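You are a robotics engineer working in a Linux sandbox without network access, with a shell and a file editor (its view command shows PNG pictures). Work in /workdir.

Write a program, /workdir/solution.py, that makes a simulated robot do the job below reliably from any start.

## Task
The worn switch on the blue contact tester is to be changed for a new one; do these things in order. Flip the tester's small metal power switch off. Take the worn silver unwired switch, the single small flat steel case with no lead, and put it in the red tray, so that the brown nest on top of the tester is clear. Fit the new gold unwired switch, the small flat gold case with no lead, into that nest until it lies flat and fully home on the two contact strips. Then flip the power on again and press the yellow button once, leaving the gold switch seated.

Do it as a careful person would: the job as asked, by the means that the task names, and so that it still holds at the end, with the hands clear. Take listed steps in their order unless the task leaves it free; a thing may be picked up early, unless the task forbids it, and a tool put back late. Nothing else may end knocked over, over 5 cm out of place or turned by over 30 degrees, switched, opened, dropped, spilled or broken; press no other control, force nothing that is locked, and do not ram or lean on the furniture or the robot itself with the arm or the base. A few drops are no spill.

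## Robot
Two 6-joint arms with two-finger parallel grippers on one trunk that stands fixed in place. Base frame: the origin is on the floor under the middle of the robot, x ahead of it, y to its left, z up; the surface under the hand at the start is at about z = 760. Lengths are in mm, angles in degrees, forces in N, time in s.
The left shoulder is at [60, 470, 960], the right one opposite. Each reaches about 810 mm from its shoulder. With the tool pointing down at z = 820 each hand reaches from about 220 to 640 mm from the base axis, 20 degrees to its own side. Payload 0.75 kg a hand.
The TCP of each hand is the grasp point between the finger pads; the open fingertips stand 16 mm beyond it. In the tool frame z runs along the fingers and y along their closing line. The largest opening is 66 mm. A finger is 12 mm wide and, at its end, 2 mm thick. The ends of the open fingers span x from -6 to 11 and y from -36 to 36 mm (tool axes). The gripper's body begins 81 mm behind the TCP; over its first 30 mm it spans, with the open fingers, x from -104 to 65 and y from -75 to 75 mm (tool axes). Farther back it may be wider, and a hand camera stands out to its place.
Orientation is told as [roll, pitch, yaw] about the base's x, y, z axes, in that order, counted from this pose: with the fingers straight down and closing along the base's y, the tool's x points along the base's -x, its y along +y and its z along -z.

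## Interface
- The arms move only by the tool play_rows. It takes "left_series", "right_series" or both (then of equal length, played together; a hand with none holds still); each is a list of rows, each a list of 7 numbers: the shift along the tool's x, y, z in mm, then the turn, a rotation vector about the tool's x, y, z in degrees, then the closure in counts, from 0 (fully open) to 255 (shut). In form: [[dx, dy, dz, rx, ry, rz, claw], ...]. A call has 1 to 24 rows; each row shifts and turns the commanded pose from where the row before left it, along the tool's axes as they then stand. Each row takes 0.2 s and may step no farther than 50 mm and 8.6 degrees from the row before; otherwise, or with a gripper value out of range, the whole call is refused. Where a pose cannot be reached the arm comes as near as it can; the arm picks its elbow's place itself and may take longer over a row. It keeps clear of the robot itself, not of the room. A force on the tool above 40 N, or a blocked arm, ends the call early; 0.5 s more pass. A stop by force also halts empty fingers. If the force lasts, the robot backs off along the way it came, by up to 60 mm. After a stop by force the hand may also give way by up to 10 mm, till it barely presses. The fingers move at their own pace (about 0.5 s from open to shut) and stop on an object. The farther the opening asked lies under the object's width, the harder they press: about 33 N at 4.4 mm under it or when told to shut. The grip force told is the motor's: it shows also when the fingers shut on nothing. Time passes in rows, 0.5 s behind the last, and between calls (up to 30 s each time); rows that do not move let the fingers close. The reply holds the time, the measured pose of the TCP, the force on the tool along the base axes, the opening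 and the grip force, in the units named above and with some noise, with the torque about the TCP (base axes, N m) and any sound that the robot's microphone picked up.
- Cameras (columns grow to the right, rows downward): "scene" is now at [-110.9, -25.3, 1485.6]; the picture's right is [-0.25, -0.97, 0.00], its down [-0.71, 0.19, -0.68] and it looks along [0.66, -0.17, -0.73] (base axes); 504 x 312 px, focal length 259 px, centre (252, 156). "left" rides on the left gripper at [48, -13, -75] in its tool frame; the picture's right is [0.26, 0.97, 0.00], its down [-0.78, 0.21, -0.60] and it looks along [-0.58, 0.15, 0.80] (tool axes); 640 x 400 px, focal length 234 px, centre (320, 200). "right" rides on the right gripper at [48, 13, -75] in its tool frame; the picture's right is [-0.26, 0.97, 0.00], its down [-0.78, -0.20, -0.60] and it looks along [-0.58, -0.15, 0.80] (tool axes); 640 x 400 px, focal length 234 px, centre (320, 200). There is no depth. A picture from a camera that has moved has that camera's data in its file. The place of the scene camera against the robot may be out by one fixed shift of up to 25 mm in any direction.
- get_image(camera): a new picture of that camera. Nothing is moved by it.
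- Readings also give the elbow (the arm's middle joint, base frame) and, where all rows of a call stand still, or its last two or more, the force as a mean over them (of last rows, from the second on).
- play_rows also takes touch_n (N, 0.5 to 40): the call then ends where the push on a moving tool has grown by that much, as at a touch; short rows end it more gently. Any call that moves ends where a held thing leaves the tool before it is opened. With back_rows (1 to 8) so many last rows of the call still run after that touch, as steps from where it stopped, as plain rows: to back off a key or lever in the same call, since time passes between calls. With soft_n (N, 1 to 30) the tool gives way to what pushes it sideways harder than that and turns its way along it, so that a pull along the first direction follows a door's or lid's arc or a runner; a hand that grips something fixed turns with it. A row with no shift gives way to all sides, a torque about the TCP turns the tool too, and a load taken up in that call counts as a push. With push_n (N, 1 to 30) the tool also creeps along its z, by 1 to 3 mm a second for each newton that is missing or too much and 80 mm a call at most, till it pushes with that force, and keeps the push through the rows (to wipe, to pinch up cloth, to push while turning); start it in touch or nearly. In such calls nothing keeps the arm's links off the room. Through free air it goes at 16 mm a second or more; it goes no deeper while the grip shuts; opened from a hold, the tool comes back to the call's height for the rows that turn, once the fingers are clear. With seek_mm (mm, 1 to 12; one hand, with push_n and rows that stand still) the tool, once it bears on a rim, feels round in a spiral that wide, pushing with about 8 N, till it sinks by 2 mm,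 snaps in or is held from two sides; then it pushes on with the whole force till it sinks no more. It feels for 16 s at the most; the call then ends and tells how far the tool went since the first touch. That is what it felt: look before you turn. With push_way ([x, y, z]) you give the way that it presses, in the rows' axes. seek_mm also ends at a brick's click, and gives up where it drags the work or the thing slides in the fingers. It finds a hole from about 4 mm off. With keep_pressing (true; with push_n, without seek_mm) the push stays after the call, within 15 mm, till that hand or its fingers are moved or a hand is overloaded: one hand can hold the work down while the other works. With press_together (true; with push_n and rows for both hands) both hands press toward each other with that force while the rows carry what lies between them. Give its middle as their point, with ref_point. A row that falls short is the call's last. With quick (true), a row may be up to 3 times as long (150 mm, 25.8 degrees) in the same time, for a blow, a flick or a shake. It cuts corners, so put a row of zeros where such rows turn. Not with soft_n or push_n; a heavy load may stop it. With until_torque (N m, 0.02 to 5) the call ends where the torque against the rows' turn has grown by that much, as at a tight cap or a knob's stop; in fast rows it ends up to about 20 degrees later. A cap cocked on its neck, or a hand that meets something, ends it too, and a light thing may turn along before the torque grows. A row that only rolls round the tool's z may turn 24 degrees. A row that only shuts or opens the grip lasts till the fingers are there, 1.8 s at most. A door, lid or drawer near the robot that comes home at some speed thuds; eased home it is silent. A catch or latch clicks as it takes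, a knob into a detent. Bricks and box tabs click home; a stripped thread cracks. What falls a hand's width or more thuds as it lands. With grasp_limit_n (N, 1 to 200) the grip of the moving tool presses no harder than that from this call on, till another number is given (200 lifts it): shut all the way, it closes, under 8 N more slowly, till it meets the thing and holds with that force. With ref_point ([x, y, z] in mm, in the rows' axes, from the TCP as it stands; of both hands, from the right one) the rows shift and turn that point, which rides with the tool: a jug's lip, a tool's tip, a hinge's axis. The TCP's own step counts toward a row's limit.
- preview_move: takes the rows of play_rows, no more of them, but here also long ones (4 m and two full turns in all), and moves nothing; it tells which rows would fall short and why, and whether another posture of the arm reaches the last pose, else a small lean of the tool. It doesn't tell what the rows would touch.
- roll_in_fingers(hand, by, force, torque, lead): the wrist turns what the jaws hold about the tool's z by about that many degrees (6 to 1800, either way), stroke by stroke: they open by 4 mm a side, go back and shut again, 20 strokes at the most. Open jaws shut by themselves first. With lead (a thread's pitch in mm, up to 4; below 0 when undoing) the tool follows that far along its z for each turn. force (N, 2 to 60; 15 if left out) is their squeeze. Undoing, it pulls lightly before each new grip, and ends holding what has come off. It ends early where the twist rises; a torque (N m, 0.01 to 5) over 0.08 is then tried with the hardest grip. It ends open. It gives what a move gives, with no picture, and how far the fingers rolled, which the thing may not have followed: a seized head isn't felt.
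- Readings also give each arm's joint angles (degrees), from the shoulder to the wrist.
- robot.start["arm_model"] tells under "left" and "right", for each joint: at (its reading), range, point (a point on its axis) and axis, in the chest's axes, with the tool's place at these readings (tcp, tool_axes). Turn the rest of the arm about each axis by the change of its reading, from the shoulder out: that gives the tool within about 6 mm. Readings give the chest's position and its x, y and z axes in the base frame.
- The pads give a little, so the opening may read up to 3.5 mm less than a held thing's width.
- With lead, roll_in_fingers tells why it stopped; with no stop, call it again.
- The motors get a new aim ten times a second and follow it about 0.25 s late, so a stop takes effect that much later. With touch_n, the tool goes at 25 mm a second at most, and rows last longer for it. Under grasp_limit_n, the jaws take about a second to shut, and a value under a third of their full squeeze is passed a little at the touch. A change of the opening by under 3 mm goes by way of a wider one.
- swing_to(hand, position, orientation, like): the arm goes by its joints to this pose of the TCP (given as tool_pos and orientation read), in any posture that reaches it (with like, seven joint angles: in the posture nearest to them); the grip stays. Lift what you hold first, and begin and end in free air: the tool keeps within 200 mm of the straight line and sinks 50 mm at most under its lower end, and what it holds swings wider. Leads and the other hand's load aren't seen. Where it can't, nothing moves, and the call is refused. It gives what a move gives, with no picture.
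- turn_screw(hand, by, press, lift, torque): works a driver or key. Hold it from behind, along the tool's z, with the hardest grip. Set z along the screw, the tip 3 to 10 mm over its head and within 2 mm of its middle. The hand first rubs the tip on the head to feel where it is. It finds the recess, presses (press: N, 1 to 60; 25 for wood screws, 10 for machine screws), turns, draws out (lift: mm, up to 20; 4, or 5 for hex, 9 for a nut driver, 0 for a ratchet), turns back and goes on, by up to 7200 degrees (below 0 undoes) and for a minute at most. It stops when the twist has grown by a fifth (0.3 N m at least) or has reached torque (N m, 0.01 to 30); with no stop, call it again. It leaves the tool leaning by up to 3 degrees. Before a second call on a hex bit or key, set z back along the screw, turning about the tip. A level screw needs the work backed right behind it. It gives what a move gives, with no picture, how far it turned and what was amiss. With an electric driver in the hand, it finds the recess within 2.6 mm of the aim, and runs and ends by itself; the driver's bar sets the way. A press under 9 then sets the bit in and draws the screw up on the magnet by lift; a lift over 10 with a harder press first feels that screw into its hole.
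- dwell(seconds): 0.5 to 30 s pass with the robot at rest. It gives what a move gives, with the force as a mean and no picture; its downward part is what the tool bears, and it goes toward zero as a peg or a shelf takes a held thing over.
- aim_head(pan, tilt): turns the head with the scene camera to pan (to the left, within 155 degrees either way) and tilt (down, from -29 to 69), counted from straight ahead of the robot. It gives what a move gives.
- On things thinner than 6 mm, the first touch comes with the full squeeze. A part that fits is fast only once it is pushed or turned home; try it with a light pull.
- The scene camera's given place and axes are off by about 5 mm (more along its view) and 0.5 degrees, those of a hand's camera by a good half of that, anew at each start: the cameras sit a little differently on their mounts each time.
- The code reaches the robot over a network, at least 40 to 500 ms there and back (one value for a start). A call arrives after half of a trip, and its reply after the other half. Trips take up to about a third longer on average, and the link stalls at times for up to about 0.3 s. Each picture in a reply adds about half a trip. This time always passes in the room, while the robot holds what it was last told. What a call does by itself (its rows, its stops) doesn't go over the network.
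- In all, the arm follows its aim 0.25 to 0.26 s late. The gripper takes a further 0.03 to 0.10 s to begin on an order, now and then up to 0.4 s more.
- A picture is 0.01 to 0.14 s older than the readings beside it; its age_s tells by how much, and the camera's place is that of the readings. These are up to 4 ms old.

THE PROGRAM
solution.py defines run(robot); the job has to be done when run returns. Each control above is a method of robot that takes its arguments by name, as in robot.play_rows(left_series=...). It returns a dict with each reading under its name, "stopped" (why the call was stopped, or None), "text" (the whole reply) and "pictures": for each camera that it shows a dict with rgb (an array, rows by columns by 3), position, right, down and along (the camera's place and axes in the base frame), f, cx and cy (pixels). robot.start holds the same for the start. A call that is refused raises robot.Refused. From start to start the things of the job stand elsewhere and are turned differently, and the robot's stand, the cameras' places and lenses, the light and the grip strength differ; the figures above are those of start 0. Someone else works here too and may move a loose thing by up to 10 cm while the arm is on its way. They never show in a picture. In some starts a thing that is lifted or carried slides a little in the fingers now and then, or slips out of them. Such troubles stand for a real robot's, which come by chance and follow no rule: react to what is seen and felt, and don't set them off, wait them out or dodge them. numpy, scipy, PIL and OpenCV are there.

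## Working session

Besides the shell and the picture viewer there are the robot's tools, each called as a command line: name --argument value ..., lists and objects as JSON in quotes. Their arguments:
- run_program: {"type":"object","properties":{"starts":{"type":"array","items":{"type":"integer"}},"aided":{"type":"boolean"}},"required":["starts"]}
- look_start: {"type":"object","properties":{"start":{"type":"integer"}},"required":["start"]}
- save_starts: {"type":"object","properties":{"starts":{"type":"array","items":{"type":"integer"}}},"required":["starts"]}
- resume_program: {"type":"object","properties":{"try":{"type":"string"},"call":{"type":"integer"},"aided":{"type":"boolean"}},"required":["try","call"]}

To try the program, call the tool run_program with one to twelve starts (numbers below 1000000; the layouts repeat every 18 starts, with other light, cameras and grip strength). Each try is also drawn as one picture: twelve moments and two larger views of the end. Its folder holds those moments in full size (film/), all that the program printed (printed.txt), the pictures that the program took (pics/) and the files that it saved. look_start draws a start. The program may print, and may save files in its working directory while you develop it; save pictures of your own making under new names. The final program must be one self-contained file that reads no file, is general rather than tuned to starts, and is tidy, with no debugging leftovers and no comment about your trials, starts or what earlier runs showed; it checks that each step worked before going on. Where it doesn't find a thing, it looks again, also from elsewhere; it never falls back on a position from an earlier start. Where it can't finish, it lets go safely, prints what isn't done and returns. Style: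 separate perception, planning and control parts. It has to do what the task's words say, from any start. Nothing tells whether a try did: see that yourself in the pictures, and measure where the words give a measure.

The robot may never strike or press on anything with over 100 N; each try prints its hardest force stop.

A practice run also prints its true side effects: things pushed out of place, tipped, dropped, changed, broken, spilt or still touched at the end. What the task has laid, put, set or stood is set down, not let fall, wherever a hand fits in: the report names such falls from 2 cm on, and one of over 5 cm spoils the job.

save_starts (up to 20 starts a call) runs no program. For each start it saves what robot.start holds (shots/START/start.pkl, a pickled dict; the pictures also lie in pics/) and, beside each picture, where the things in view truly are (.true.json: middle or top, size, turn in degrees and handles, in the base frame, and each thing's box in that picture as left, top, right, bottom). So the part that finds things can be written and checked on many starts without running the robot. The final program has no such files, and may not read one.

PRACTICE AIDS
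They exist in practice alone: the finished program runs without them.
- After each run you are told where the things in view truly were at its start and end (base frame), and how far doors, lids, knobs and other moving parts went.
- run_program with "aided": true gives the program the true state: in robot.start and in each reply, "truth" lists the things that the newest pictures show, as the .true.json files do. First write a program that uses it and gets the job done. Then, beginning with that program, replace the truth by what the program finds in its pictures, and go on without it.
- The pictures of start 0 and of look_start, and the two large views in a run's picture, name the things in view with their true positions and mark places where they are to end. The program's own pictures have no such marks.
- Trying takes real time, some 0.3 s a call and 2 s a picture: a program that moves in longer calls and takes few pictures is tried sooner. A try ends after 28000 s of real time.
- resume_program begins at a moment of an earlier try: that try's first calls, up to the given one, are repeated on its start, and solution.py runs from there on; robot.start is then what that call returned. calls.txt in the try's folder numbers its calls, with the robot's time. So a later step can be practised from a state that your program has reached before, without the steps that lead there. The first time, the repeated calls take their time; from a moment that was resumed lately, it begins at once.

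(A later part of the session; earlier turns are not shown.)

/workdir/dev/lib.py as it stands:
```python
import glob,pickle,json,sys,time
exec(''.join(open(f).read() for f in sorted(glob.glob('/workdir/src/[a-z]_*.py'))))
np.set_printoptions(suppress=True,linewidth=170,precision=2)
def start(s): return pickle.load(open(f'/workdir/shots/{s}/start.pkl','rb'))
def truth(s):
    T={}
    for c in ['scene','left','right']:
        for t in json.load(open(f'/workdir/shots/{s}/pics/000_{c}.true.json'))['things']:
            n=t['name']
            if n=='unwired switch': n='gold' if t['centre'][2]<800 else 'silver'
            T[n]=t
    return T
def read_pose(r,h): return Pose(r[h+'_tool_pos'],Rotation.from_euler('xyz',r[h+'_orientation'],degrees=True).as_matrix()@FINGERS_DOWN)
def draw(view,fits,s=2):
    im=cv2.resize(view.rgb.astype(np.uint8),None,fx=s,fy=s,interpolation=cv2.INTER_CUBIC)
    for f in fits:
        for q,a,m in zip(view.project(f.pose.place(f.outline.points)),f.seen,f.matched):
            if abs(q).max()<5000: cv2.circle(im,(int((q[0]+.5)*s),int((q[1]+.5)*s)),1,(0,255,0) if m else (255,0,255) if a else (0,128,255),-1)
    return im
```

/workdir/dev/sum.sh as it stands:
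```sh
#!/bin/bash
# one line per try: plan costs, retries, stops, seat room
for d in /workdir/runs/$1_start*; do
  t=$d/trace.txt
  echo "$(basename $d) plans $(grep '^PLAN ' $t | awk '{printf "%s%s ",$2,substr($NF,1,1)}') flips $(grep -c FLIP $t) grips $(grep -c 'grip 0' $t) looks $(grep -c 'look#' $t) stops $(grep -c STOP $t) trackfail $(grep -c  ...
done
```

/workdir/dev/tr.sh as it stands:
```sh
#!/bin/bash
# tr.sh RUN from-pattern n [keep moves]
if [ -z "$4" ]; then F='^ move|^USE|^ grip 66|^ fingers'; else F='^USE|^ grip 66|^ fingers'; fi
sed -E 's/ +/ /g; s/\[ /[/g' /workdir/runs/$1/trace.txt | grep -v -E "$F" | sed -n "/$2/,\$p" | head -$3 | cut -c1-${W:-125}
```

run_program --starts '[28,29,30,31,32,33,34,35,36,37,38,39]'

```text
start 28: the program ran to its end; ended at 298 s after 154 calls; force stops 0; side effects: none; picture: runs/028_start28/film.png
truly, at the start (base frame, mm): tester power switch middle [501.0, 7.0, 839.0], turned to 18.0 degrees (shut -18.0, open 18.0); unwired switch middle [500.0, 115.0, 836.0], turned -90.0 degrees; red parts tray top [320.0, -120.0, 763.0], turned -90.0 degrees; unwired switch middle [340.0, 100.0, 764.0], turned -90.0 degrees; tester nest top [500.0, 132.0, 830.0], turned -90.0 degrees; wired switch middle [314.0, 449.0, 843.0], turned -47.0 degrees; parts tray middle [320.0, -120.0, 780.0], turned -90.0 degrees; switch bunch middle [536.0, 382.0, 805.0], turned -90.0 degrees; switch bunch middle [473.0, 430.0, 789.0], turned -90.0 degrees; white sleeve bunch middle [475.0, 458.0, 822.0], turned -87.0 degrees; white sleeve bunch middle [540.0, 429.0, 828.0], turned -91.0 degrees; heat dial middle [514.0, -231.0, 845.0], turned to 0.0 degrees (shut 0.0, open 180.0); switch bunch middle [464.0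, 509.0, 821.0], turned -90.0 degrees; wired switch middle [327.0, 500.0, 805.0], turned -159.0 degrees; wired switch middle [346.0, 544.0, 858.0], turned -72.0 degrees; switch bunch middle [586.0, 407.0, 784.0], turned -90.0 degrees
truly, at the end (base frame, mm): tester power switch middle [501.0, 7.0, 839.0], turned to 18.0 degrees (shut -18.0, open 18.0); unwired switch middle [320.0, -123.0, 768.0], turned -146.0 degrees; red parts tray top [320.0, -120.0, 763.0], turned -90.0 degrees; unwired switch middle [498.0, 133.0, 834.0], turned -90.0 degrees; tester nest top [500.0, 132.0, 830.0], turned -90.0 degrees; test button middle [497.0, 60.0, 827.0], slid to -0.0 (shut 0.0, open 4.0); wired switch middle [346.0, 544.0, 858.0], turned -72.0 degrees; cooling fan switch middle [510.0, -286.0, 852.0], turned to -18.0 degrees (shut -18.0, open 18.0); wired switch middle [328.0, 596.0, 870.0], turned -100.0 degrees; white sleeve bunch middle [475.0, 458.0, 822.0], turned -87.0 degrees; heat dial middle [514.0, -231.0, 845.0], turned to 0.0 degrees (shut 0.0, open 180.0); wired switch middle [401.0, 566.0, 858.0], turned -91.0 degrees; switch bunch middle [464.0, 509.0, 821.0], turned -90.0 degrees; switch bunch middle [473.0, 430.0, 789.0], turned -90.0 degrees; steel case middle [283.0, 563.0, 764.0], turned -106.0 degrees; switch bunch middle [536.0, 382.0, 805.0], turned -90.0 degrees
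truly, parts that move: tester power switch turns from -18 (shut) to 18 (open) degrees: 18 at the start, -18 to 18 on the way, 18 at the end; heat dial turns from 0 (shut) to 180 (open) degrees: 0 at the start, 0 to 0 on the way, 0 at the end; test button slides from 0 (shut) to 4 (open) mm: -0 at the start, -0 to 4 on the way, -0 at the end; cooling fan switch turns from -18 (shut) to 18 (open) degrees: -18 at the start, -18 to -18 on the way, -18 at the end

start 29: the program ran to its end; ended at 232 s after 155 calls; force stops 0; side effects: none; picture: runs/028_start29/film.png
truly, at the start (base frame, mm): tester power switch middle [551.0, 7.0, 839.0], turned to 18.0 degrees (shut -18.0, open 18.0); unwired switch middle [550.0, 115.0, 836.0], turned -90.0 degrees; red parts tray top [370.0, -120.0, 763.0], turned -90.0 degrees; unwired switch middle [390.0, 100.0, 764.0], turned -90.0 degrees; tester nest top [550.0, 132.0, 830.0], turned -90.0 degrees; test button middle [547.0, 60.0, 827.0], slid to -0.0 (shut 0.0, open 4.0); wired switch middle [364.0, 449.0, 843.0], turned -47.0 degrees; parts tray middle [370.0, -120.0, 780.0], turned -90.0 degrees; switch bunch middle [523.0, 430.0, 789.0], turned -90.0 degrees; switch bunch middle [586.0, 382.0, 805.0], turned -90.0 degrees; white sleeve bunch middle [525.0, 458.0, 822.0], turned -87.0 degrees
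truly, at the end (base frame, mm): tester power switch middle [551.0, 7.0, 839.0], turned to 18.0 degrees (shut -18.0, open 18.0); unwired switch middle [376.0, -122.0, 768.0], turned -149.0 degrees; red parts tray top [371.0, -119.0, 763.0], turned -90.0 degrees; unwired switch middle [550.0, 133.0, 834.0], turned -91.0 degrees; tester nest top [550.0, 132.0, 830.0], turned -90.0 degrees; test button middle [547.0, 60.0, 827.0], slid to -0.0 (shut 0.0, open 4.0); wired switch middle [364.0, 449.0, 843.0], turned -47.0 degrees; wired switch middle [396.0, 544.0, 858.0], turned -72.0 degrees; steel case middle [317.0, 481.0, 764.0], turned -110.0 degrees; wired switch middle [378.0, 596.0, 870.0], turned -100.0 degrees; white sleeve bunch middle [525.0, 458.0, 822.0], turned -87.0 degrees; cooling fan switch middle [560.0, -286.0, 852.0], turned to -18.0 degrees (shut -18.0, open 18.0); switch bunch middle [513.0, 509.0, 821.0], turned -90.0 degrees; switch bunch middle [523.0, 430.0, 789.0], turned -90.0 degrees; steel case middle [333.0, 563.0, 764.0], turned -106.0 degrees; heat dial middle [564.0, -231.0, 845.0], turned to 0.0 degrees (shut 0.0, open 180.0)
truly, parts that move: tester power switch turns from -18 (shut) to 18 (open) degrees: 18 at the start, -18 to 18 on the way, 18 at the end; test button slides from 0 (shut) to 4 (open) mm: -0 at the start, -0 to 4 on the way, -0 at the end; heat dial turns from 0 (shut) to 180 (open) degrees: 0 at the start, 0 to 0 on the way, 0 at the end; cooling fan switch turns from -18 (shut) to 18 (open) degrees: -18 at the start, -18 to -18 on the way, -18 at the end

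start 30: the program ran to its end; ended at 148 s after 108 calls; force stops 0; side effects: none; picture: runs/028_start30/film.png
truly, at the start (base frame, mm): tester power switch middle [501.0, 7.0, 839.0], turned to 18.0 degrees (shut -18.0, open 18.0); unwired switch middle [500.0, 115.0, 836.0], turned -90.0 degrees; red parts tray top [320.0, -120.0, 763.0], turned -90.0 degrees; unwired switch middle [340.0, 100.0, 764.0], turned -90.0 degrees; tester nest top [500.0, 132.0, 830.0], turned -90.0 degrees; test button middle [497.0, 60.0, 827.0], slid to -0.0 (shut 0.0, open 4.0); parts tray middle [320.0, -120.0, 780.0], turned -90.0 degrees; heat dial middle [514.0, -231.0, 845.0], turned to 0.0 degrees (shut 0.0, open 180.0); wired switch middle [314.0, 449.0, 843.0], turned -47.0 degrees; switch bunch middle [536.0, 382.0, 805.0], turned -90.0 degrees; switch bunch middle [473.0, 430.0, 789.0], turned -90.0 degrees; white sleeve bunch middle [475.0, 458.0, 822.0], turned -87.0 degrees; white sleeve bunch middle [540.0, 429.0, 828.0], turned -91.0 degrees; switch bunch middle [464.0, 509.0, 821.0], turned -90.0 degrees; wired switch middle [327.0, 500.0, 805.0], turned -159.0 degrees; wired switch middle [346.0, 544.0, 858.0], turned -72.0 degrees
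truly, at the end (base frame, mm): tester power switch middle [501.0, 7.0, 839.0], turned to 18.0 degrees (shut -18.0, open 18.0); unwired switch middle [321.0, -95.0, 768.0], turned 180.0 degrees; red parts tray top [321.0, -123.0, 763.0], turned -90.0 degrees; unwired switch middle [500.0, 132.0, 834.0], turned -90.0 degrees; tester nest top [500.0, 132.0, 830.0], turned -90.0 degrees; test button middle [497.0, 60.0, 827.0], slid to -0.0 (shut 0.0, open 4.0); wired switch middle [314.0, 449.0, 843.0], turned -47.0 degrees; wired switch middle [346.0, 544.0, 858.0], turned -72.0 degrees; wired switch middle [328.0, 596.0, 870.0], turned -100.0 degrees; white sleeve bunch middle [475.0, 458.0, 822.0], turned -87.0 degrees; wired switch middle [401.0, 566.0, 858.0], turned -91.0 degrees; cooling fan switch middle [510.0, -286.0, 852.0], turned to -18.0 degrees (shut -18.0, open 18.0); switch bunch middle [464.0, 509.0, 821.0], turned -90.0 degrees; switch bunch middle [473.0, 430.0, 789.0], turned -90.0 degrees; wired switch middle [386.0, 598.0, 857.0], turned -75.0 degrees; wired switch middle [310.0, 563.0, 789.0], turned -81.0 degrees
truly, parts that move: tester power switch turns from -18 (shut) to 18 (open) degrees: 18 at the start, -18 to 18 on the way, 18 at the end; test button slides from 0 (shut) to 4 (open) mm: -0 at the start, -0 to 4 on the way, -0 at the end; heat dial turns from 0 (shut) to 180 (open) degrees: 0 at the start, 0 to 0 on the way, 0 at the end; cooling fan switch turns from -18 (shut) to 18 (open) degrees: -18 at the start, -18 to -18 on the way, -18 at the end

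start 31: the program ran to its end; ended at 224 s after 158 calls; force stops 0; side effects: none; picture: runs/028_start31/film.png
truly, at the start (base frame, mm): unwired switch middle [500.0, 215.0, 836.0], turned -90.0 degrees; red parts tray top [359.0, -132.0, 763.0], turned -82.0 degrees; unwired switch middle [376.0, 145.0, 764.0], turned 113.0 degrees; tester nest top [500.0, 232.0, 830.0], turned -90.0 degrees; test button middle [497.0, 160.0, 827.0], slid to -0.0 (shut 0.0, open 4.0); parts tray middle [359.0, -132.0, 780.0], turned -82.0 degrees; heat dial middle [514.0, -131.0, 845.0], turned to 0.0 degrees (shut 0.0, open 180.0); cooling fan switch middle [510.0, -186.0, 852.0], turned to -18.0 degrees (shut -18.0, open 18.0); wired switch middle [314.0, 549.0, 843.0], turned -47.0 degrees; switch bunch middle [536.0, 482.0, 805.0], turned -90.0 degrees; switch bunch middle [473.0, 530.0, 789.0], turned -90.0 degrees; white sleeve bunch middle [475.0, 558.0, 822.0], turned -87.0 degrees; wired switch middle [327.0, 600.0, 805.0], turned -159.0 degrees; white sleeve bunch middle [540.0, 529.0, 828.0], turned -91.0 degrees; switch bunch middle [464.0, 609.0, 821.0], turned -90.0 degrees; wired switch middle [346.0, 644.0, 858.0], turned -72.0 degrees
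truly, at the end (base frame, mm): tester power switch middle [501.0, 107.0, 839.0], turned to 18.0 degrees (shut -18.0, open 18.0); unwired switch middle [356.0, -132.0, 768.0], turned -61.0 degrees; red parts tray top [359.0, -132.0, 763.0], turned -82.0 degrees; unwired switch middle [501.0, 231.0, 834.0], turned 89.0 degrees; tester nest top [500.0, 232.0, 830.0], turned -90.0 degrees; test button middle [497.0, 160.0, 827.0], slid to -0.0 (shut 0.0, open 4.0); wired switch middle [314.0, 549.0, 843.0], turned -47.0 degrees; white sleeve bunch middle [475.0, 558.0, 822.0], turned -87.0 degrees; wired switch middle [346.0, 644.0, 858.0], turned -72.0 degrees; switch bunch middle [473.0, 530.0, 789.0], turned -90.0 degrees; parts tray middle [359.0, -132.0, 780.0], turned -82.0 degrees; switch bunch middle [464.0, 609.0, 821.0], turned -90.0 degrees; switch bunch middle [536.0, 482.0, 805.0], turned -90.0 degrees; heat dial middle [514.0, -131.0, 845.0], turned to 0.0 degrees (shut 0.0, open 180.0); white sleeve bunch middle [540.0, 529.0, 828.0], turned -91.0 degrees; wired switch middle [401.0, 666.0, 858.0], turned -91.0 degrees
truly, parts that move: test button slides from 0 (shut) to 4 (open) mm: -0 at the start, -0 to 4 on the way, -0 at the end; heat dial turns from 0 (shut) to 180 (open) degrees: 0 at the start, 0 to 0 on the way, 0 at the end; cooling fan switch turns from -18 (shut) to 18 (open) degrees: -18 at the start, -18 to -18 on the way, -18 at the end; tester power switch turns from -18 (shut) to 18 (open) degrees: 18 at the start, -18 to 18 on the way, 18 at the end

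start 32: the program ran to its end; ended at 249 s after 157 calls; force stops 0; side effects: none; picture: runs/028_start32/film.png
truly, at the start (base frame, mm): tester power switch middle [501.0, 7.0, 839.0], turned to 18.0 degrees (shut -18.0, open 18.0); unwired switch middle [500.0, 115.0, 836.0], turned -90.0 degrees; red parts tray top [320.0, -120.0, 763.0], turned -90.0 degrees; unwired switch middle [340.0, 100.0, 764.0], turned -90.0 degrees; tester nest top [500.0, 132.0, 830.0], turned -90.0 degrees; test button middle [497.0, 60.0, 827.0], slid to -0.0 (shut 0.0, open 4.0); parts tray middle [320.0, -120.0, 780.0], turned -90.0 degrees; heat dial middle [514.0, -231.0, 845.0], turned to 0.0 degrees (shut 0.0, open 180.0); wired switch middle [314.0, 449.0, 843.0], turned -47.0 degrees; cooling fan switch middle [510.0, -286.0, 852.0], turned to -18.0 degrees (shut -18.0, open 18.0); switch bunch middle [536.0, 382.0, 805.0], turned -90.0 degrees; switch bunch middle [473.0, 430.0, 789.0], turned -90.0 degrees; white sleeve bunch middle [475.0, 458.0, 822.0], turned -87.0 degrees; white sleeve bunch middle [540.0, 429.0, 828.0], turned -91.0 degrees; switch bunch middle [464.0, 509.0, 821.0], turned -90.0 degrees; wired switch middle [327.0, 500.0, 805.0], turned -159.0 degrees
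truly, at the end (base frame, mm): tester power switch middle [501.0, 7.0, 839.0], turned to 18.0 degrees (shut -18.0, open 18.0); unwired switch middle [323.0, -118.0, 768.0], turned -58.0 degrees; red parts tray top [321.0, -118.0, 763.0], turned -90.0 degrees; unwired switch middle [499.0, 133.0, 834.0], turned -90.0 degrees; tester nest top [500.0, 132.0, 830.0], turned -90.0 degrees; test button middle [497.0, 60.0, 827.0], slid to -0.0 (shut 0.0, open 4.0); wired switch middle [314.0, 449.0, 843.0], turned -47.0 degrees; wired switch middle [346.0, 544.0, 858.0], turned -72.0 degrees; wired switch middle [327.0, 500.0, 805.0], turned -159.0 degrees; cooling fan switch middle [510.0, -286.0, 852.0], turned to -18.0 degrees (shut -18.0, open 18.0); wired switch middle [332.0, 588.0, 862.0], turned -76.0 degrees; wired switch middle [328.0, 596.0, 870.0], turned -100.0 degrees; steel case middle [267.0, 481.0, 764.0], turned -110.0 degrees; white sleeve bunch middle [475.0, 458.0, 822.0], turned -87.0 degrees; wired switch middle [401.0, 566.0, 858.0], turned -91.0 degrees; switch bunch middle [464.0, 509.0, 821.0], turned -90.0 degrees
truly, parts that move: tester power switch turns from -18 (shut) to 18 (open) degrees: 18 at the start, -18 to 18 on the way, 18 at the end; test button slides from 0 (shut) to 4 (open) mm: -0 at the start, -0 to 4 on the way, -0 at the end; heat dial turns from 0 (shut) to 180 (open) degrees: 0 at the start, 0 to 0 on the way, 0 at the end; cooling fan switch turns from -18 (shut) to 18 (open) degrees: -18 at the start, -18 to -18 on the way, -18 at the end

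start 33: the program ran to its end; ended at 230 s after 150 calls; force stops 0; side effects: none; picture: runs/028_start33/film.png
truly, at the start (base frame, mm): unwired switch middle [550.0, 65.0, 836.0], turned -90.0 degrees; red parts tray top [370.0, -170.0, 763.0], turned -90.0 degrees; unwired switch middle [390.0, 50.0, 764.0], turned -90.0 degrees; tester nest top [550.0, 82.0, 830.0], turned -90.0 degrees; test button middle [547.0, 10.0, 827.0], slid to -0.0 (shut 0.0, open 4.0); parts tray middle [370.0, -170.0, 780.0], turned -90.0 degrees; heat dial middle [564.0, -281.0, 845.0], turned to 0.0 degrees (shut 0.0, open 180.0); wired switch middle [364.0, 399.0, 843.0], turned -47.0 degrees; wired switch middle [377.0, 450.0, 805.0], turned -159.0 degrees; switch bunch middle [523.0, 380.0, 789.0], turned -90.0 degrees
truly, at the end (base frame, mm): tester power switch middle [551.0, -43.0, 839.0], turned to 18.0 degrees (shut -18.0, open 18.0); unwired switch middle [370.0, -173.0, 768.0], turned -59.0 degrees; red parts tray top [370.0, -170.0, 763.0], turned -90.0 degrees; unwired switch middle [551.0, 82.0, 834.0], turned -90.0 degrees; tester nest top [550.0, 82.0, 830.0], turned -90.0 degrees; test button middle [547.0, 10.0, 827.0], slid to -0.0 (shut 0.0, open 4.0); wired switch middle [396.0, 494.0, 858.0], turned -72.0 degrees; wired switch middle [378.0, 546.0, 870.0], turned -100.0 degrees; white sleeve bunch middle [525.0, 408.0, 822.0], turned -87.0 degrees; switch bunch middle [514.0, 459.0, 821.0], turned -90.0 degrees; cooling fan switch middle [560.0, -336.0, 852.0], turned to -18.0 degrees (shut -18.0, open 18.0); parts tray middle [370.0, -170.0, 780.0], turned -90.0 degrees; switch bunch middle [523.0, 380.0, 789.0], turned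 -90.0 degrees; heat dial middle [564.0, -281.0, 845.0], turned to 0.0 degrees (shut 0.0, open 180.0); switch lead middle [514.0, 522.0, 845.0]; switch lead middle [557.0, 524.0, 850.0]
truly, parts that move: test button slides from 0 (shut) to 4 (open) mm: -0 at the start, -0 to 4 on the way, -0 at the end; heat dial turns from 0 (shut) to 180 (open) degrees: 0 at the start, 0 to 0 on the way, 0 at the end; tester power switch turns from -18 (shut) to 18 (open) degrees: 18 at the start, -18 to 18 on the way, 18 at the end; cooling fan switch turns from -18 (shut) to 18 (open) degrees: -18 at the start, -18 to -18 on the way, -18 at the end

start 34: the program ran to its end; ended at 207 s after 145 calls; force stops 0; side effects: none; picture: runs/028_start34/film.png
truly, at the start (base frame, mm): tester power switch middle [501.0, -43.0, 839.0], turned to 18.0 degrees (shut -18.0, open 18.0); unwired switch middle [505.0, 97.0, 836.0], turned 62.0 degrees; red parts tray top [356.0, -97.0, 763.0], turned 64.0 degrees; unwired switch middle [280.0, 42.0, 764.0], turned -171.0 degrees; tester nest top [500.0, 82.0, 830.0], turned -90.0 degrees; test button middle [497.0, 10.0, 827.0], slid to -0.0 (shut 0.0, open 4.0); parts tray middle [356.0, -97.0, 780.0], turned 64.0 degrees; heat dial middle [514.0, -281.0, 845.0], turned to 0.0 degrees (shut 0.0, open 180.0); wired switch middle [314.0, 399.0, 843.0], turned -47.0 degrees; switch bunch middle [473.0, 380.0, 789.0], turned -90.0 degrees; switch bunch middle [536.0, 332.0, 805.0], turned -90.0 degrees; white sleeve bunch middle [475.0, 408.0, 822.0], turned -87.0 degrees
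truly, at the end (base frame, mm): tester power switch middle [501.0, -43.0, 839.0], turned to 18.0 degrees (shut -18.0, open 18.0); unwired switch middle [365.0, -103.0, 768.0], turned 30.0 degrees; red parts tray top [356.0, -98.0, 763.0], turned 64.0 degrees; unwired switch middle [498.0, 84.0, 834.0], turned -90.0 degrees; tester nest top [500.0, 82.0, 830.0], turned -90.0 degrees; test button middle [497.0, 10.0, 827.0], slid to -0.0 (shut 0.0, open 4.0); wired switch middle [346.0, 494.0, 858.0], turned -72.0 degrees; wired switch middle [328.0, 546.0, 870.0], turned -100.0 degrees; wired switch middle [401.0, 516.0, 858.0], turned -91.0 degrees; white sleeve bunch middle [475.0, 408.0, 822.0], turned -87.0 degrees; wired switch middle [386.0, 548.0, 857.0], turned -75.0 degrees; switch bunch middle [464.0, 459.0, 821.0], turned -90.0 degrees; cooling fan switch middle [510.0, -336.0, 852.0], turned to -18.0 degrees (shut -18.0, open 18.0); switch bunch middle [473.0, 380.0, 789.0], turned -90.0 degrees; heat dial middle [514.0, -281.0, 845.0], turned to 0.0 degrees (shut 0.0, open 180.0); steel case middle [283.0, 513.0, 764.0], turned -106.0 degrees
truly, parts that move: tester power switch turns from -18 (shut) to 18 (open) degrees: 18 at the start, -18 to 18 on the way, 18 at the end; test button slides from 0 (shut) to 4 (open) mm: -0 at the start, -0 to 4 on the way, -0 at the end; heat dial turns from 0 (shut) to 180 (open) degrees: 0 at the start, 0 to 0 on the way, 0 at the end; cooling fan switch turns from -18 (shut) to 18 (open) degrees: -18 at the start, -18 to -18 on the way, -18 at the end

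start 35: the program ran to its end; ended at 226 s after 149 calls; force stops 0; side effects: none; picture: runs/028_start35/film.png
truly, at the start (base frame, mm): tester power switch middle [501.0, -93.0, 839.0], turned to 18.0 degrees (shut -18.0, open 18.0); unwired switch middle [495.0, 33.0, 835.0], turned 8.0 degrees; red parts tray top [353.0, -190.0, 763.0], turned 159.0 degrees; unwired switch middle [354.0, 53.0, 764.0], turned -107.0 degrees; tester nest top [500.0, 32.0, 830.0], turned -90.0 degrees; test button middle [497.0, -40.0, 827.0], slid to -0.0 (shut 0.0, open 4.0); parts tray middle [353.0, -190.0, 780.0], turned 159.0 degrees; heat dial middle [514.0, -331.0, 845.0], turned to 0.0 degrees (shut 0.0, open 180.0); wired switch middle [314.0, 349.0, 843.0], turned -47.0 degrees; switch bunch middle [473.0, 330.0, 789.0], turned -90.0 degrees; white sleeve bunch middle [475.0, 358.0, 822.0], turned -87.0 degrees; switch bunch middle [536.0, 282.0, 805.0], turned -90.0 degrees; wired switch middle [327.0, 400.0, 805.0], turned -159.0 degrees; wired switch middle [346.0, 444.0, 858.0], turned -72.0 degrees; steel case middle [267.0, 381.0, 764.0], turned -110.0 degrees; switch bunch middle [464.0, 409.0, 821.0], turned -90.0 degrees
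truly, at the end (base frame, mm): unwired switch middle [356.0, -190.0, 768.0], turned 120.0 degrees; red parts tray top [353.0, -190.0, 763.0], turned 159.0 degrees; unwired switch middle [499.0, 32.0, 834.0], turned -91.0 degrees; tester nest top [500.0, 32.0, 830.0], turned -90.0 degrees; wired switch middle [314.0, 349.0, 843.0], turned -47.0 degrees; wired switch middle [346.0, 444.0, 858.0], turned -72.0 degrees; wired switch middle [328.0, 496.0, 870.0], turned -100.0 degrees; wired switch middle [401.0, 466.0, 858.0], turned -91.0 degrees; wired switch middle [386.0, 498.0, 857.0], turned -75.0 degrees; wired switch middle [310.0, 463.0, 789.0], turned -81.0 degrees; steel case middle [267.0, 381.0, 764.0], turned -110.0 degrees; switch bunch middle [464.0, 409.0, 821.0], turned -90.0 degrees; white sleeve bunch middle [475.0, 358.0, 822.0], turned -87.0 degrees; switch lead middle [464.0, 472.0, 845.0]; steel case middle [283.0, 463.0, 764.0], turned -106.0 degrees; switch lead middle [488.0, 454.0, 843.0]
truly, parts that move: tester power switch turns from -18 (shut) to 18 (open) degrees: 18 at the start, -18 to 18 on the way, 18 at the end; test button slides from 0 (shut) to 4 (open) mm: -0 at the start, -0 to 4 on the way, -0 at the end; heat dial turns from 0 (shut) to 180 (open) degrees: 0 at the start, 0 to 0 on the way, 0 at the end; cooling fan switch turns from -18 (shut) to 18 (open) degrees: -18 at the start, -18 to -18 on the way, -18 at the end

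start 36: the program ran to its end; ended at 208 s after 135 calls; force stops 0; side effects: none; picture: runs/028_start36/film.png
truly, at the start (base frame, mm): unwired switch middle [500.0, 65.0, 836.0], turned -90.0 degrees; red parts tray top [320.0, -170.0, 763.0], turned -90.0 degrees; unwired switch middle [340.0, 50.0, 764.0], turned -90.0 degrees; tester nest top [500.0, 82.0, 830.0], turned -90.0 degrees; test button middle [497.0, 10.0, 827.0], slid to -0.0 (shut 0.0, open 4.0); parts tray middle [320.0, -170.0, 780.0], turned -90.0 degrees; heat dial middle [514.0, -281.0, 845.0], turned to 0.0 degrees (shut 0.0, open 180.0); cooling fan switch middle [510.0, -336.0, 852.0], turned to -18.0 degrees (shut -18.0, open 18.0); wired switch middle [314.0, 399.0, 843.0], turned -47.0 degrees; switch bunch middle [473.0, 380.0, 789.0], turned -90.0 degrees; switch bunch middle [536.0, 332.0, 805.0], turned -90.0 degrees; white sleeve bunch middle [475.0, 408.0, 822.0], turned -87.0 degrees; wired switch middle [327.0, 450.0, 805.0], turned -159.0 degrees; steel case middle [267.0, 431.0, 764.0], turned -110.0 degrees; wired switch middle [346.0, 494.0, 858.0], turned -72.0 degrees; switch bunch middle [463.0, 459.0, 821.0], turned -90.0 degrees
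truly, at the end (base frame, mm): tester power switch middle [501.0, -43.0, 839.0], turned to 18.0 degrees (shut -18.0, open 18.0); unwired switch middle [322.0, -139.0, 768.0], turned 179.0 degrees; red parts tray top [320.0, -171.0, 763.0], turned -90.0 degrees; unwired switch middle [503.0, 83.0, 834.0], turned -89.0 degrees; tester nest top [500.0, 82.0, 830.0], turned -90.0 degrees; test button middle [497.0, 10.0, 827.0], slid to -0.0 (shut 0.0, open 4.0); wired switch middle [314.0, 399.0, 843.0], turned -47.0 degrees; wired switch middle [346.0, 494.0, 858.0], turned -72.0 degrees; wired switch middle [328.0, 546.0, 870.0], turned -100.0 degrees; wired switch middle [331.0, 538.0, 862.0], turned -76.0 degrees; wired switch middle [401.0, 516.0, 858.0], turned -91.0 degrees; wired switch middle [386.0, 548.0, 857.0], turned -75.0 degrees; white sleeve bunch middle [475.0, 408.0, 822.0], turned -87.0 degrees; switch bunch middle [463.0, 459.0, 821.0], turned -90.0 degrees; steel case middle [267.0, 431.0, 764.0], turned -110.0 degrees; wired switch middle [310.0, 513.0, 789.0], turned -81.0 degrees
truly, parts that move: test button slides from 0 (shut) to 4 (open) mm: -0 at the start, -0 to 4 on the way, -0 at the end; heat dial turns from 0 (shut) to 180 (open) degrees: 0 at the start, 0 to 0 on the way, 0 at the end; cooling fan switch turns from -18 (shut) to 18 (open) degrees: -18 at the start, -18 to -18 on the way, -18 at the end; tester power switch turns from -18 (shut) to 18 (open) degrees: 18 at the start, -18 to 18 on the way, 18 at the end

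start 37: the program ran to its end; ended at 207 s after 138 calls; force stops 0; side effects: none; picture: runs/028_start37/film.png
truly, at the start (base frame, mm): tester power switch middle [501.0, -93.0, 839.0], turned to 18.0 degrees (shut -18.0, open 18.0); unwired switch middle [500.0, 15.0, 836.0], turned -90.0 degrees; red parts tray top [320.0, -220.0, 763.0], turned -90.0 degrees; unwired switch middle [340.0, 0.0, 764.0], turned -90.0 degrees; tester nest top [500.0, 32.0, 830.0], turned -90.0 degrees; test button middle [497.0, -40.0, 827.0], slid to -0.0 (shut 0.0, open 4.0); parts tray middle [320.0, -220.0, 780.0], turned -90.0 degrees; wired switch middle [314.0, 349.0, 843.0], turned -47.0 degrees; heat dial middle [514.0, -331.0, 845.0], turned to 0.0 degrees (shut 0.0, open 180.0); white sleeve bunch middle [475.0, 358.0, 822.0], turned -87.0 degrees; switch bunch middle [473.0, 330.0, 789.0], turned -90.0 degrees; wired switch middle [327.0, 400.0, 805.0], turned -159.0 degrees; switch bunch middle [536.0, 282.0, 805.0], turned -90.0 degrees; wired switch middle [346.0, 444.0, 858.0], turned -72.0 degrees; switch bunch middle [463.0, 409.0, 821.0], turned -90.0 degrees; steel case middle [267.0, 381.0, 764.0], turned -110.0 degrees
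truly, at the end (base frame, mm): tester power switch middle [501.0, -93.0, 839.0], turned to 18.0 degrees (shut -18.0, open 18.0); unwired switch middle [325.0, -224.0, 768.0], turned 152.0 degrees; red parts tray top [319.0, -225.0, 763.0], turned -90.0 degrees; unwired switch middle [497.0, 32.0, 835.0], turned -90.0 degrees; tester nest top [500.0, 32.0, 830.0], turned -90.0 degrees; test button middle [497.0, -40.0, 827.0], slid to -0.0 (shut 0.0, open 4.0); wired switch middle [314.0, 349.0, 843.0], turned -47.0 degrees; wired switch middle [346.0, 444.0, 858.0], turned -72.0 degrees; wired switch middle [328.0, 496.0, 870.0], turned -100.0 degrees; wired switch middle [401.0, 466.0, 858.0], turned -91.0 degrees; wired switch middle [386.0, 498.0, 857.0], turned -75.0 degrees; cooling fan switch middle [510.0, -386.0, 852.0], turned to -18.0 degrees (shut -18.0, open 18.0); wired switch middle [310.0, 463.0, 789.0], turned -81.0 degrees; steel case middle [267.0, 381.0, 764.0], turned -110.0 degrees; switch bunch middle [463.0, 409.0, 821.0], turned -90.0 degrees; white sleeve bunch middle [475.0, 358.0, 822.0], turned -87.0 degrees
truly, parts that move: tester power switch turns from -18 (shut) to 18 (open) degrees: 18 at the start, -18 to 18 on the way, 18 at the end; test button slides from 0 (shut) to 4 (open) mm: -0 at the start, -0 to 4 on the way, -0 at the end; heat dial turns from 0 (shut) to 180 (open) degrees: 0 at the start, 0 to 0 on the way, 0 at the end; cooling fan switch turns from -18 (shut) to 18 (open) degrees: -18 at the start, -18 to -18 on the way, -18 at the end

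start 38: the program ran to its end; ended at 143 s after 105 calls; force stops 0; side effects: none; picture: runs/028_start38/film.png
truly, at the start (base frame, mm): tester power switch middle [501.0, 7.0, 839.0], turned to 18.0 degrees (shut -18.0, open 18.0); unwired switch middle [500.0, 115.0, 836.0], turned -90.0 degrees; red parts tray top [320.0, -120.0, 763.0], turned -90.0 degrees; unwired switch middle [340.0, 100.0, 764.0], turned -90.0 degrees; tester nest top [500.0, 132.0, 830.0], turned -90.0 degrees; test button middle [497.0, 60.0, 827.0], slid to -0.0 (shut 0.0, open 4.0); parts tray middle [320.0, -120.0, 780.0], turned -90.0 degrees; wired switch middle [314.0, 449.0, 843.0], turned -47.0 degrees; white sleeve bunch middle [475.0, 458.0, 822.0], turned -87.0 degrees; switch bunch middle [536.0, 382.0, 805.0], turned -90.0 degrees; switch bunch middle [473.0, 430.0, 789.0], turned -90.0 degrees; heat dial middle [514.0, -231.0, 845.0], turned to 0.0 degrees (shut 0.0, open 180.0); white sleeve bunch middle [540.0, 429.0, 828.0], turned -91.0 degrees; switch bunch middle [464.0, 509.0, 821.0], turned -90.0 degrees; cooling fan switch middle [510.0, -286.0, 852.0], turned to -18.0 degrees (shut -18.0, open 18.0); wired switch middle [327.0, 500.0, 805.0], turned -159.0 degrees
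truly, at the end (base frame, mm): tester power switch middle [501.0, 7.0, 839.0], turned to 18.0 degrees (shut -18.0, open 18.0); unwired switch middle [319.0, -99.0, 768.0], turned 178.0 degrees; red parts tray top [321.0, -123.0, 763.0], turned -90.0 degrees; unwired switch middle [498.0, 132.0, 834.0], turned -90.0 degrees; tester nest top [500.0, 132.0, 830.0], turned -90.0 degrees; test button middle [497.0, 60.0, 827.0], slid to -0.0 (shut 0.0, open 4.0); wired switch middle [314.0, 449.0, 843.0], turned -47.0 degrees; wired switch middle [346.0, 544.0, 858.0], turned -72.0 degrees; wired switch middle [328.0, 596.0, 870.0], turned -100.0 degrees; white sleeve bunch middle [475.0, 458.0, 822.0], turned -87.0 degrees; wired switch middle [401.0, 566.0, 858.0], turned -91.0 degrees; switch bunch middle [464.0, 509.0, 821.0], turned -90.0 degrees; cooling fan switch middle [510.0, -286.0, 852.0], turned to -18.0 degrees (shut -18.0, open 18.0); switch bunch middle [473.0, 430.0, 789.0], turned -90.0 degrees; wired switch middle [386.0, 598.0, 857.0], turned -75.0 degrees; wired switch middle [310.0, 563.0, 789.0], turned -81.0 degrees
truly, parts that move: tester power switch turns from -18 (shut) to 18 (open) degrees: 18 at the start, -18 to 18 on the way, 18 at the end; test button slides from 0 (shut) to 4 (open) mm: -0 at the start, -0 to 4 on the way, -0 at the end; heat dial turns from 0 (shut) to 180 (open) degrees: 0 at the start, 0 to 0 on the way, 0 at the end; cooling fan switch turns from -18 (shut) to 18 (open) degrees: -18 at the start, -18 to -18 on the way, -18 at the end

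start 39: the program ran to its end; ended at 141 s after 114 calls; force stops 0; side effects: none; picture: runs/028_start39/film.png
truly, at the start (base frame, mm): tester power switch middle [501.0, 107.0, 839.0], turned to 18.0 degrees (shut -18.0, open 18.0); unwired switch middle [500.0, 215.0, 836.0], turned -90.0 degrees; red parts tray top [320.0, -20.0, 763.0], turned -90.0 degrees; unwired switch middle [340.0, 200.0, 764.0], turned -90.0 degrees; tester nest top [500.0, 232.0, 830.0], turned -90.0 degrees; test button middle [497.0, 160.0, 827.0], slid to -0.0 (shut 0.0, open 4.0); parts tray middle [320.0, -20.0, 780.0], turned -90.0 degrees; heat dial middle [514.0, -131.0, 845.0], turned to 0.0 degrees (shut 0.0, open 180.0); cooling fan switch middle [510.0, -186.0, 852.0], turned to -18.0 degrees (shut -18.0, open 18.0); wired switch middle [314.0, 549.0, 843.0], turned -47.0 degrees; switch bunch middle [536.0, 482.0, 805.0], turned -90.0 degrees; switch bunch middle [473.0, 530.0, 789.0], turned -90.0 degrees; white sleeve bunch middle [475.0, 558.0, 822.0], turned -87.0 degrees
truly, at the end (base frame, mm): tester power switch middle [501.0, 107.0, 839.0], turned to 18.0 degrees (shut -18.0, open 18.0); unwired switch middle [315.0, -21.0, 768.0], turned -119.0 degrees; red parts tray top [320.0, -20.0, 763.0], turned -90.0 degrees; unwired switch middle [501.0, 232.0, 834.0], turned -90.0 degrees; tester nest top [500.0, 232.0, 830.0], turned -90.0 degrees; test button middle [497.0, 160.0, 827.0], slid to -0.0 (shut 0.0, open 4.0); wired switch middle [314.0, 549.0, 843.0], turned -47.0 degrees; wired switch middle [327.0, 600.0, 805.0], turned -159.0 degrees; wired switch middle [346.0, 644.0, 858.0], turned -72.0 degrees; white sleeve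 bunch middle [475.0, 558.0, 822.0], turned -87.0 degrees; switch bunch middle [473.0, 530.0, 789.0], turned -90.0 degrees; steel case middle [267.0, 581.0, 764.0], turned -110.0 degrees; heat dial middle [514.0, -131.0, 845.0], turned to 0.0 degrees (shut 0.0, open 180.0); switch bunch middle [463.0, 609.0, 821.0], turned -90.0 degrees; switch bunch middle [536.0, 482.0, 805.0], turned -90.0 degrees; wired switch middle [331.0, 688.0, 862.0], turned -76.0 degrees
truly, parts that move: tester power switch turns from -18 (shut) to 18 (open) degrees: 18 at the start, -18 to 18 on the way, 18 at the end; test button slides from 0 (shut) to 4 (open) mm: -0 at the start, -0 to 4 on the way, -0 at the end; heat dial turns from 0 (shut) to 180 (open) degrees: 0 at the start, 0 to 0 on the way, 0 at the end; cooling fan switch turns from -18 (shut) to 18 (open) degrees: -18 at the start, -18 to -18 on the way, -18 at the end
```

```bash
cd /workdir; dev/sum.sh 028; W=160 dev/tr.sh 028_start37 '^SEAT' 42 m; cat dev/crop2.py; cat dev/last.py
```

```text
028_start28 plans 17h 19d 59d  flips 2 grips 4 looks 33 stops 0 trackfail 0 room 0.5  clicks 3 thud 0
028_start29 plans 32h 25d 77d  flips 2 grips 4 looks 31 stops 0 trackfail 0 room 1.4  clicks 3 thud 0
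028_start30 plans 45d 59d  flips 2 grips 3 looks 27 stops 0 trackfail 0 room 1.6  clicks 3 thud 0
028_start31 plans 9h 9d 57d  flips 2 grips 5 looks 36 stops 0 trackfail 0 room 1.1  clicks 3 thud 0
028_start32 plans 14h 12d 59d  flips 2 grips 4 looks 36 stops 0 trackfail 0 room 1.9  clicks 3 thud 0
028_start33 plans 55h 6d 92d  flips 2 grips 4 looks 32 stops 0 trackfail 0 room 1.8  clicks 3 thud 0
028_start34 plans 41d 75d  flips 2 grips 3 looks 31 stops 0 trackfail 0 room 0.8  clicks 3 thud 0
028_start35 plans 57h 6d 101d  flips 2 grips 5 looks 32 stops 0 trackfail 0 room 1.1  clicks 3 thud 0
028_start36 plans 90d 68d  flips 2 grips 4 looks 32 stops 0 trackfail 0 room 0.3 0.5  clicks 3 thud 0
028_start37 plans 83d 92d  flips 2 grips 3 looks 31 stops 0 trackfail 0 room 2.0  clicks 3 thud 0
028_start38 plans 58d 59d  flips 2 grips 3 looks 26 stops 0 trackfail 0 room 0.7  clicks 3 thud 0
028_start39 plans 10d 55d  flips 2 grips 3 looks 28 stops 0 trackfail 0 room 1.8  clicks 3 thud 0
SEAT
 move t126.2 l tip[-2.9 1.4 21.3] h-3 l23 w22.9 miss [-1.3 1.2 -9.4] 
 look#18 l tip[-3.1 1.2 21.3] h-3 l23 w22.9
 correct [-0.8 -1.6 1.8] [0.1 -0.1 0.1] doubt 9
 held [3.7 0. 20.8] -> [4.6 -0.4 20.7] [-0. -1.5 0.3] [-3.4 -0.7 18.1] y90.0 t0.7 
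 move t128.2 l tip[-0.6 -0.7 7.4] h-4 l24 w22.9 miss [-0.2 -1.1 -5.5] 
 move nudge t129.1 l tip[0.6 -0.8 11.9] h-3 l24 w22.9 miss [1. -1.2 -1. ]
 move nudge t130.0 l tip[-0.3 -0. 16.4] h-3 l23 w22.9 miss [0.2 -0.5 3.4]
 move nudge t130.9 l tip[0.1 -0.3 14.8] h-3 l24 w22.9 miss [0.5 -0.8 1.8]
 look#19 l tip[0.1 -0.4 14.9] h-3 l24 w22.9
 correct [-0.3 0.1 -0.1] [0. -0. -0.] doubt 6
 held [4.6 -0.4 20.7] -> [3.5 -1.1 20.7] [-0. -0.2 -0.1] [1.3 -1.4 10.3] y90.2 t1.9 
 move nudge t132.6 l tip[-1.7 2. 8.5] h-3 l23 w22.9 miss [-0.1 0.7 -1. ]
 move t133.7 l tip[-0.3 0.6 4.8] h-3 l24 w22.9 miss [1. -0.5 2.2] {'press': 6.0} [9.0, -11.5, 0.8]
 touch True
 look#20 l tip[0.3 0.1 8.9] h-3 l24 w22.9
 correct [0.4 -0.2 0.1] [0. 0. 0.] doubt 6
 held [3.5 -1.1 20.7] -> [4.6 -2. 20.7] [-0. 0.2 -0.2] [1.2 -2. 4. ] y90.2 t2.6 
 move t136.9 l tip[-4.3 1.6 6. ] h-3 l24 w22.9 miss [1.7 0.1 -9. ] 
 move t138.1 l tip[-9.5 1.6 15.4] h-3 l23 w22.9 miss [-3.4 0.4 0.4] 
 move nudge t139.0 l tip[-8.7 0.2 12.9] h-4 l24 w22.9 miss [-2.7 -0.9 -2.1]
 move nudge t139.9 l tip[-5.9 2.5 13.1] h-3 l24 w22.9 miss [0.1 1.2 -1.9]
 move nudge t140.8 l tip[-6. 2. 15.4] h-3 l24 w22.9 miss [-0. 0.7 0.4]
 move t141.9 l tip[-6.2 0.5 9.5] h-3 l24 w22.9 miss [-0.3 -0.8 1.5] {'press': 6.0} [1.2, -1.8, 6.1]
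 move t144.0 l tip[-5.1 0.3 6. ] h-4 l24 w22.9 miss [0.7 -1. 3. ] {'press': 6.0} [11.3, -17.5, 10.9]
 touch True
 look#21 l tip[-5.2 -0.2 7.5] h-4 l24 w22.9
 correct [0. -0. -0.] [0. -0. 0.] doubt 5
 held [1.5 -1.3 27.6] -> [0.7 -0.6 27.5] [-0. 0.4 0.1] [1.6 -1. -2.1] y89.5 t1.9 
LET_GO
 grip 33 l tip[-4.4 -0.4 7.9] h-4 l24 w32.8
 move t149.4 l tip[-14.1 -0.2 47.7] h-4 l24 w32.8 miss [-0.4 0.1 4.7] 
LOCATE gold
 move t151.2 l tip[-71.6 2.4 76.9] h-15 l20 w32.8 miss [-0.7 1.1 5.2] 
 look#22 l tip[-73.5 1.7 77.9] h-15 l20 w65.8
 correct [0.8 0.1 0.1] [0. 0.1 -0.1] doubt 5
 cases 832 | [-1. -0.8 0. ] y89.6 t0.0 q1.54 gold crowded
 cases 823 | [5.3 -0.3 -9.2] y89.5 t0.0 q1.91 gold crowded
 move t157.4 l tip[-13.6 21.2 70.1] h-30 l20 w65.8 miss [-0.2 -0.1 7.5] 
 look#23 l tip[-13.5 20.6 70.5] h-30 l20 w65.8
 correct [-0.4 0. 0.3] [-0. 0.4 0. ] doubt 6
 cases 832 | [-3.6 -0.4 0. ] y89.8 t0.0 q1.82 gold crowded
exec(open('/workdir/dev/lib.py').read())
L=pickle.load(open(sys.argv[1]+'/log.pkl','rb')); T=Pose(*pickle.load(open(sys.argv[1]+'/tester.pkl','rb')))
idx=eval(sys.argv[2]); pt=T.place([float(a) for a in sys.argv[3].split(',')]); half=float(sys.argv[4]); nc=int(sys.argv[5]); S=int(sys.argv[6])//2
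ims=[]
for i in idx:
    e=L[i]; cam=Pose(*e['pose']); l=cam.local(pt); px=l[:2]*e['f']/l[2]+e['c']; h=half*e['f']/l[2]
    if l[2]<0 or not(0<px[0]<640 and 0<px[1]<400): continue
    s=S/h; M=np.array([[-s,0,S+s*px[0]],[0,-s,S+s*px[1]]])
    im=cv2.warpAffine(np.ascontiguousarray(e['rgb'][:,:,::-1]),M,(2*S,2*S),flags=cv2.INTER_CUBIC)
    cv2.putText(im,str(i),(5,20),0,0.7,(0,255,255),2); ims.append(im)
while len(ims)%nc: ims.append(ims[0]*0)
cv2.imwrite('dev/a.png',np.vstack([np.hstack(ims[i:i+nc]) for i in range(0,len(ims),nc)]))
import pickle,numpy as np,cv2,sys
exec(open('/workdir/dev/lib.py').read())
# last look of each run, cropped on the tester's panel
ims=[]
for run in sys.argv[1:]:
    L=pickle.load(open(run+'/log.pkl','rb')); T=Pose(*pickle.load(open(run+'/tester.pkl','rb')))
    e=L[-1]; cam=Pose(*e['pose']); l=cam.local(T.place([25,-35,0])); px=l[:2]*e['f']/l[2]+e['c']; h=95*e['f']/l[2]
    s=190/h; M=np.array([[-s,0,190+s*px[0]],[0,-s,120+s*px[1]]])
    im=cv2.warpAffine(np.ascontiguousarray(e['rgb'][:,:,::-1]),M,(380,240),flags=cv2.INTER_CUBIC)
    cv2.putText(im,run.split('/')[-1],(5,20),0,0.6,(0,255,255),2); ims.append(im)
nc=min(4,len(ims))
while len(ims)%nc: ims.append(ims[0]*0)
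cv2.imwrite('dev/a.png',np.vstack([np.hstack(ims[i:i+nc]) for i in range(0,len(ims),nc)]))
```

```bash
cd /workdir; W=160 dev/tr.sh 028_start37 'look#23' 16; python3 dev/crop2.py runs/028_start37 'range(19,31)' 0,0,0 34 4 320
```

```text
 look#23 l tip[-13.5 20.6 70.5] h-30 l20 w65.8
 correct [-0.4 0. 0.3] [-0. 0.4 0. ] doubt 6
 cases 832 | [-3.6 -0.4 0. ] y89.8 t0.0 q1.82 gold crowded
 cases 823 | [2.3 -4. -9.2] y90.8 t0.0 q2.21 gold crowded
FOUND [-2.5 -1.1 -2. ] y89.8 t0.0 q1.82 gold
GOLD_IS_SEATED
 look#24 l tip[-41.6 -0.9 50.6] h-15 l20 w65.8
 correct [0.1 -0.3 -0.1] [0. -0.2 0. ] doubt 5
 seated [-0.4 -0.8 -0.8] y88.2 t0.0 q 1.49 room 2.0 gold 
PRINT done: seat the gold switch in the nest
FLIP_LEVER
 look#25 r tip[-5.1 -131.9 25.6] h57 l14 w65.8
 correct [0.4 -1. 0.1] [0.2 0.1 0.1] doubt 5
 grip 36 r tip[-5.2 -132.4 26.2] h57 l15 w35.7
 look#26 r tip[-4. -134.1 4.9] h57 l14 w35.7
 correct [-0.2 0.3 0.3] [-0.1 -0. -0. ] doubt 5
```

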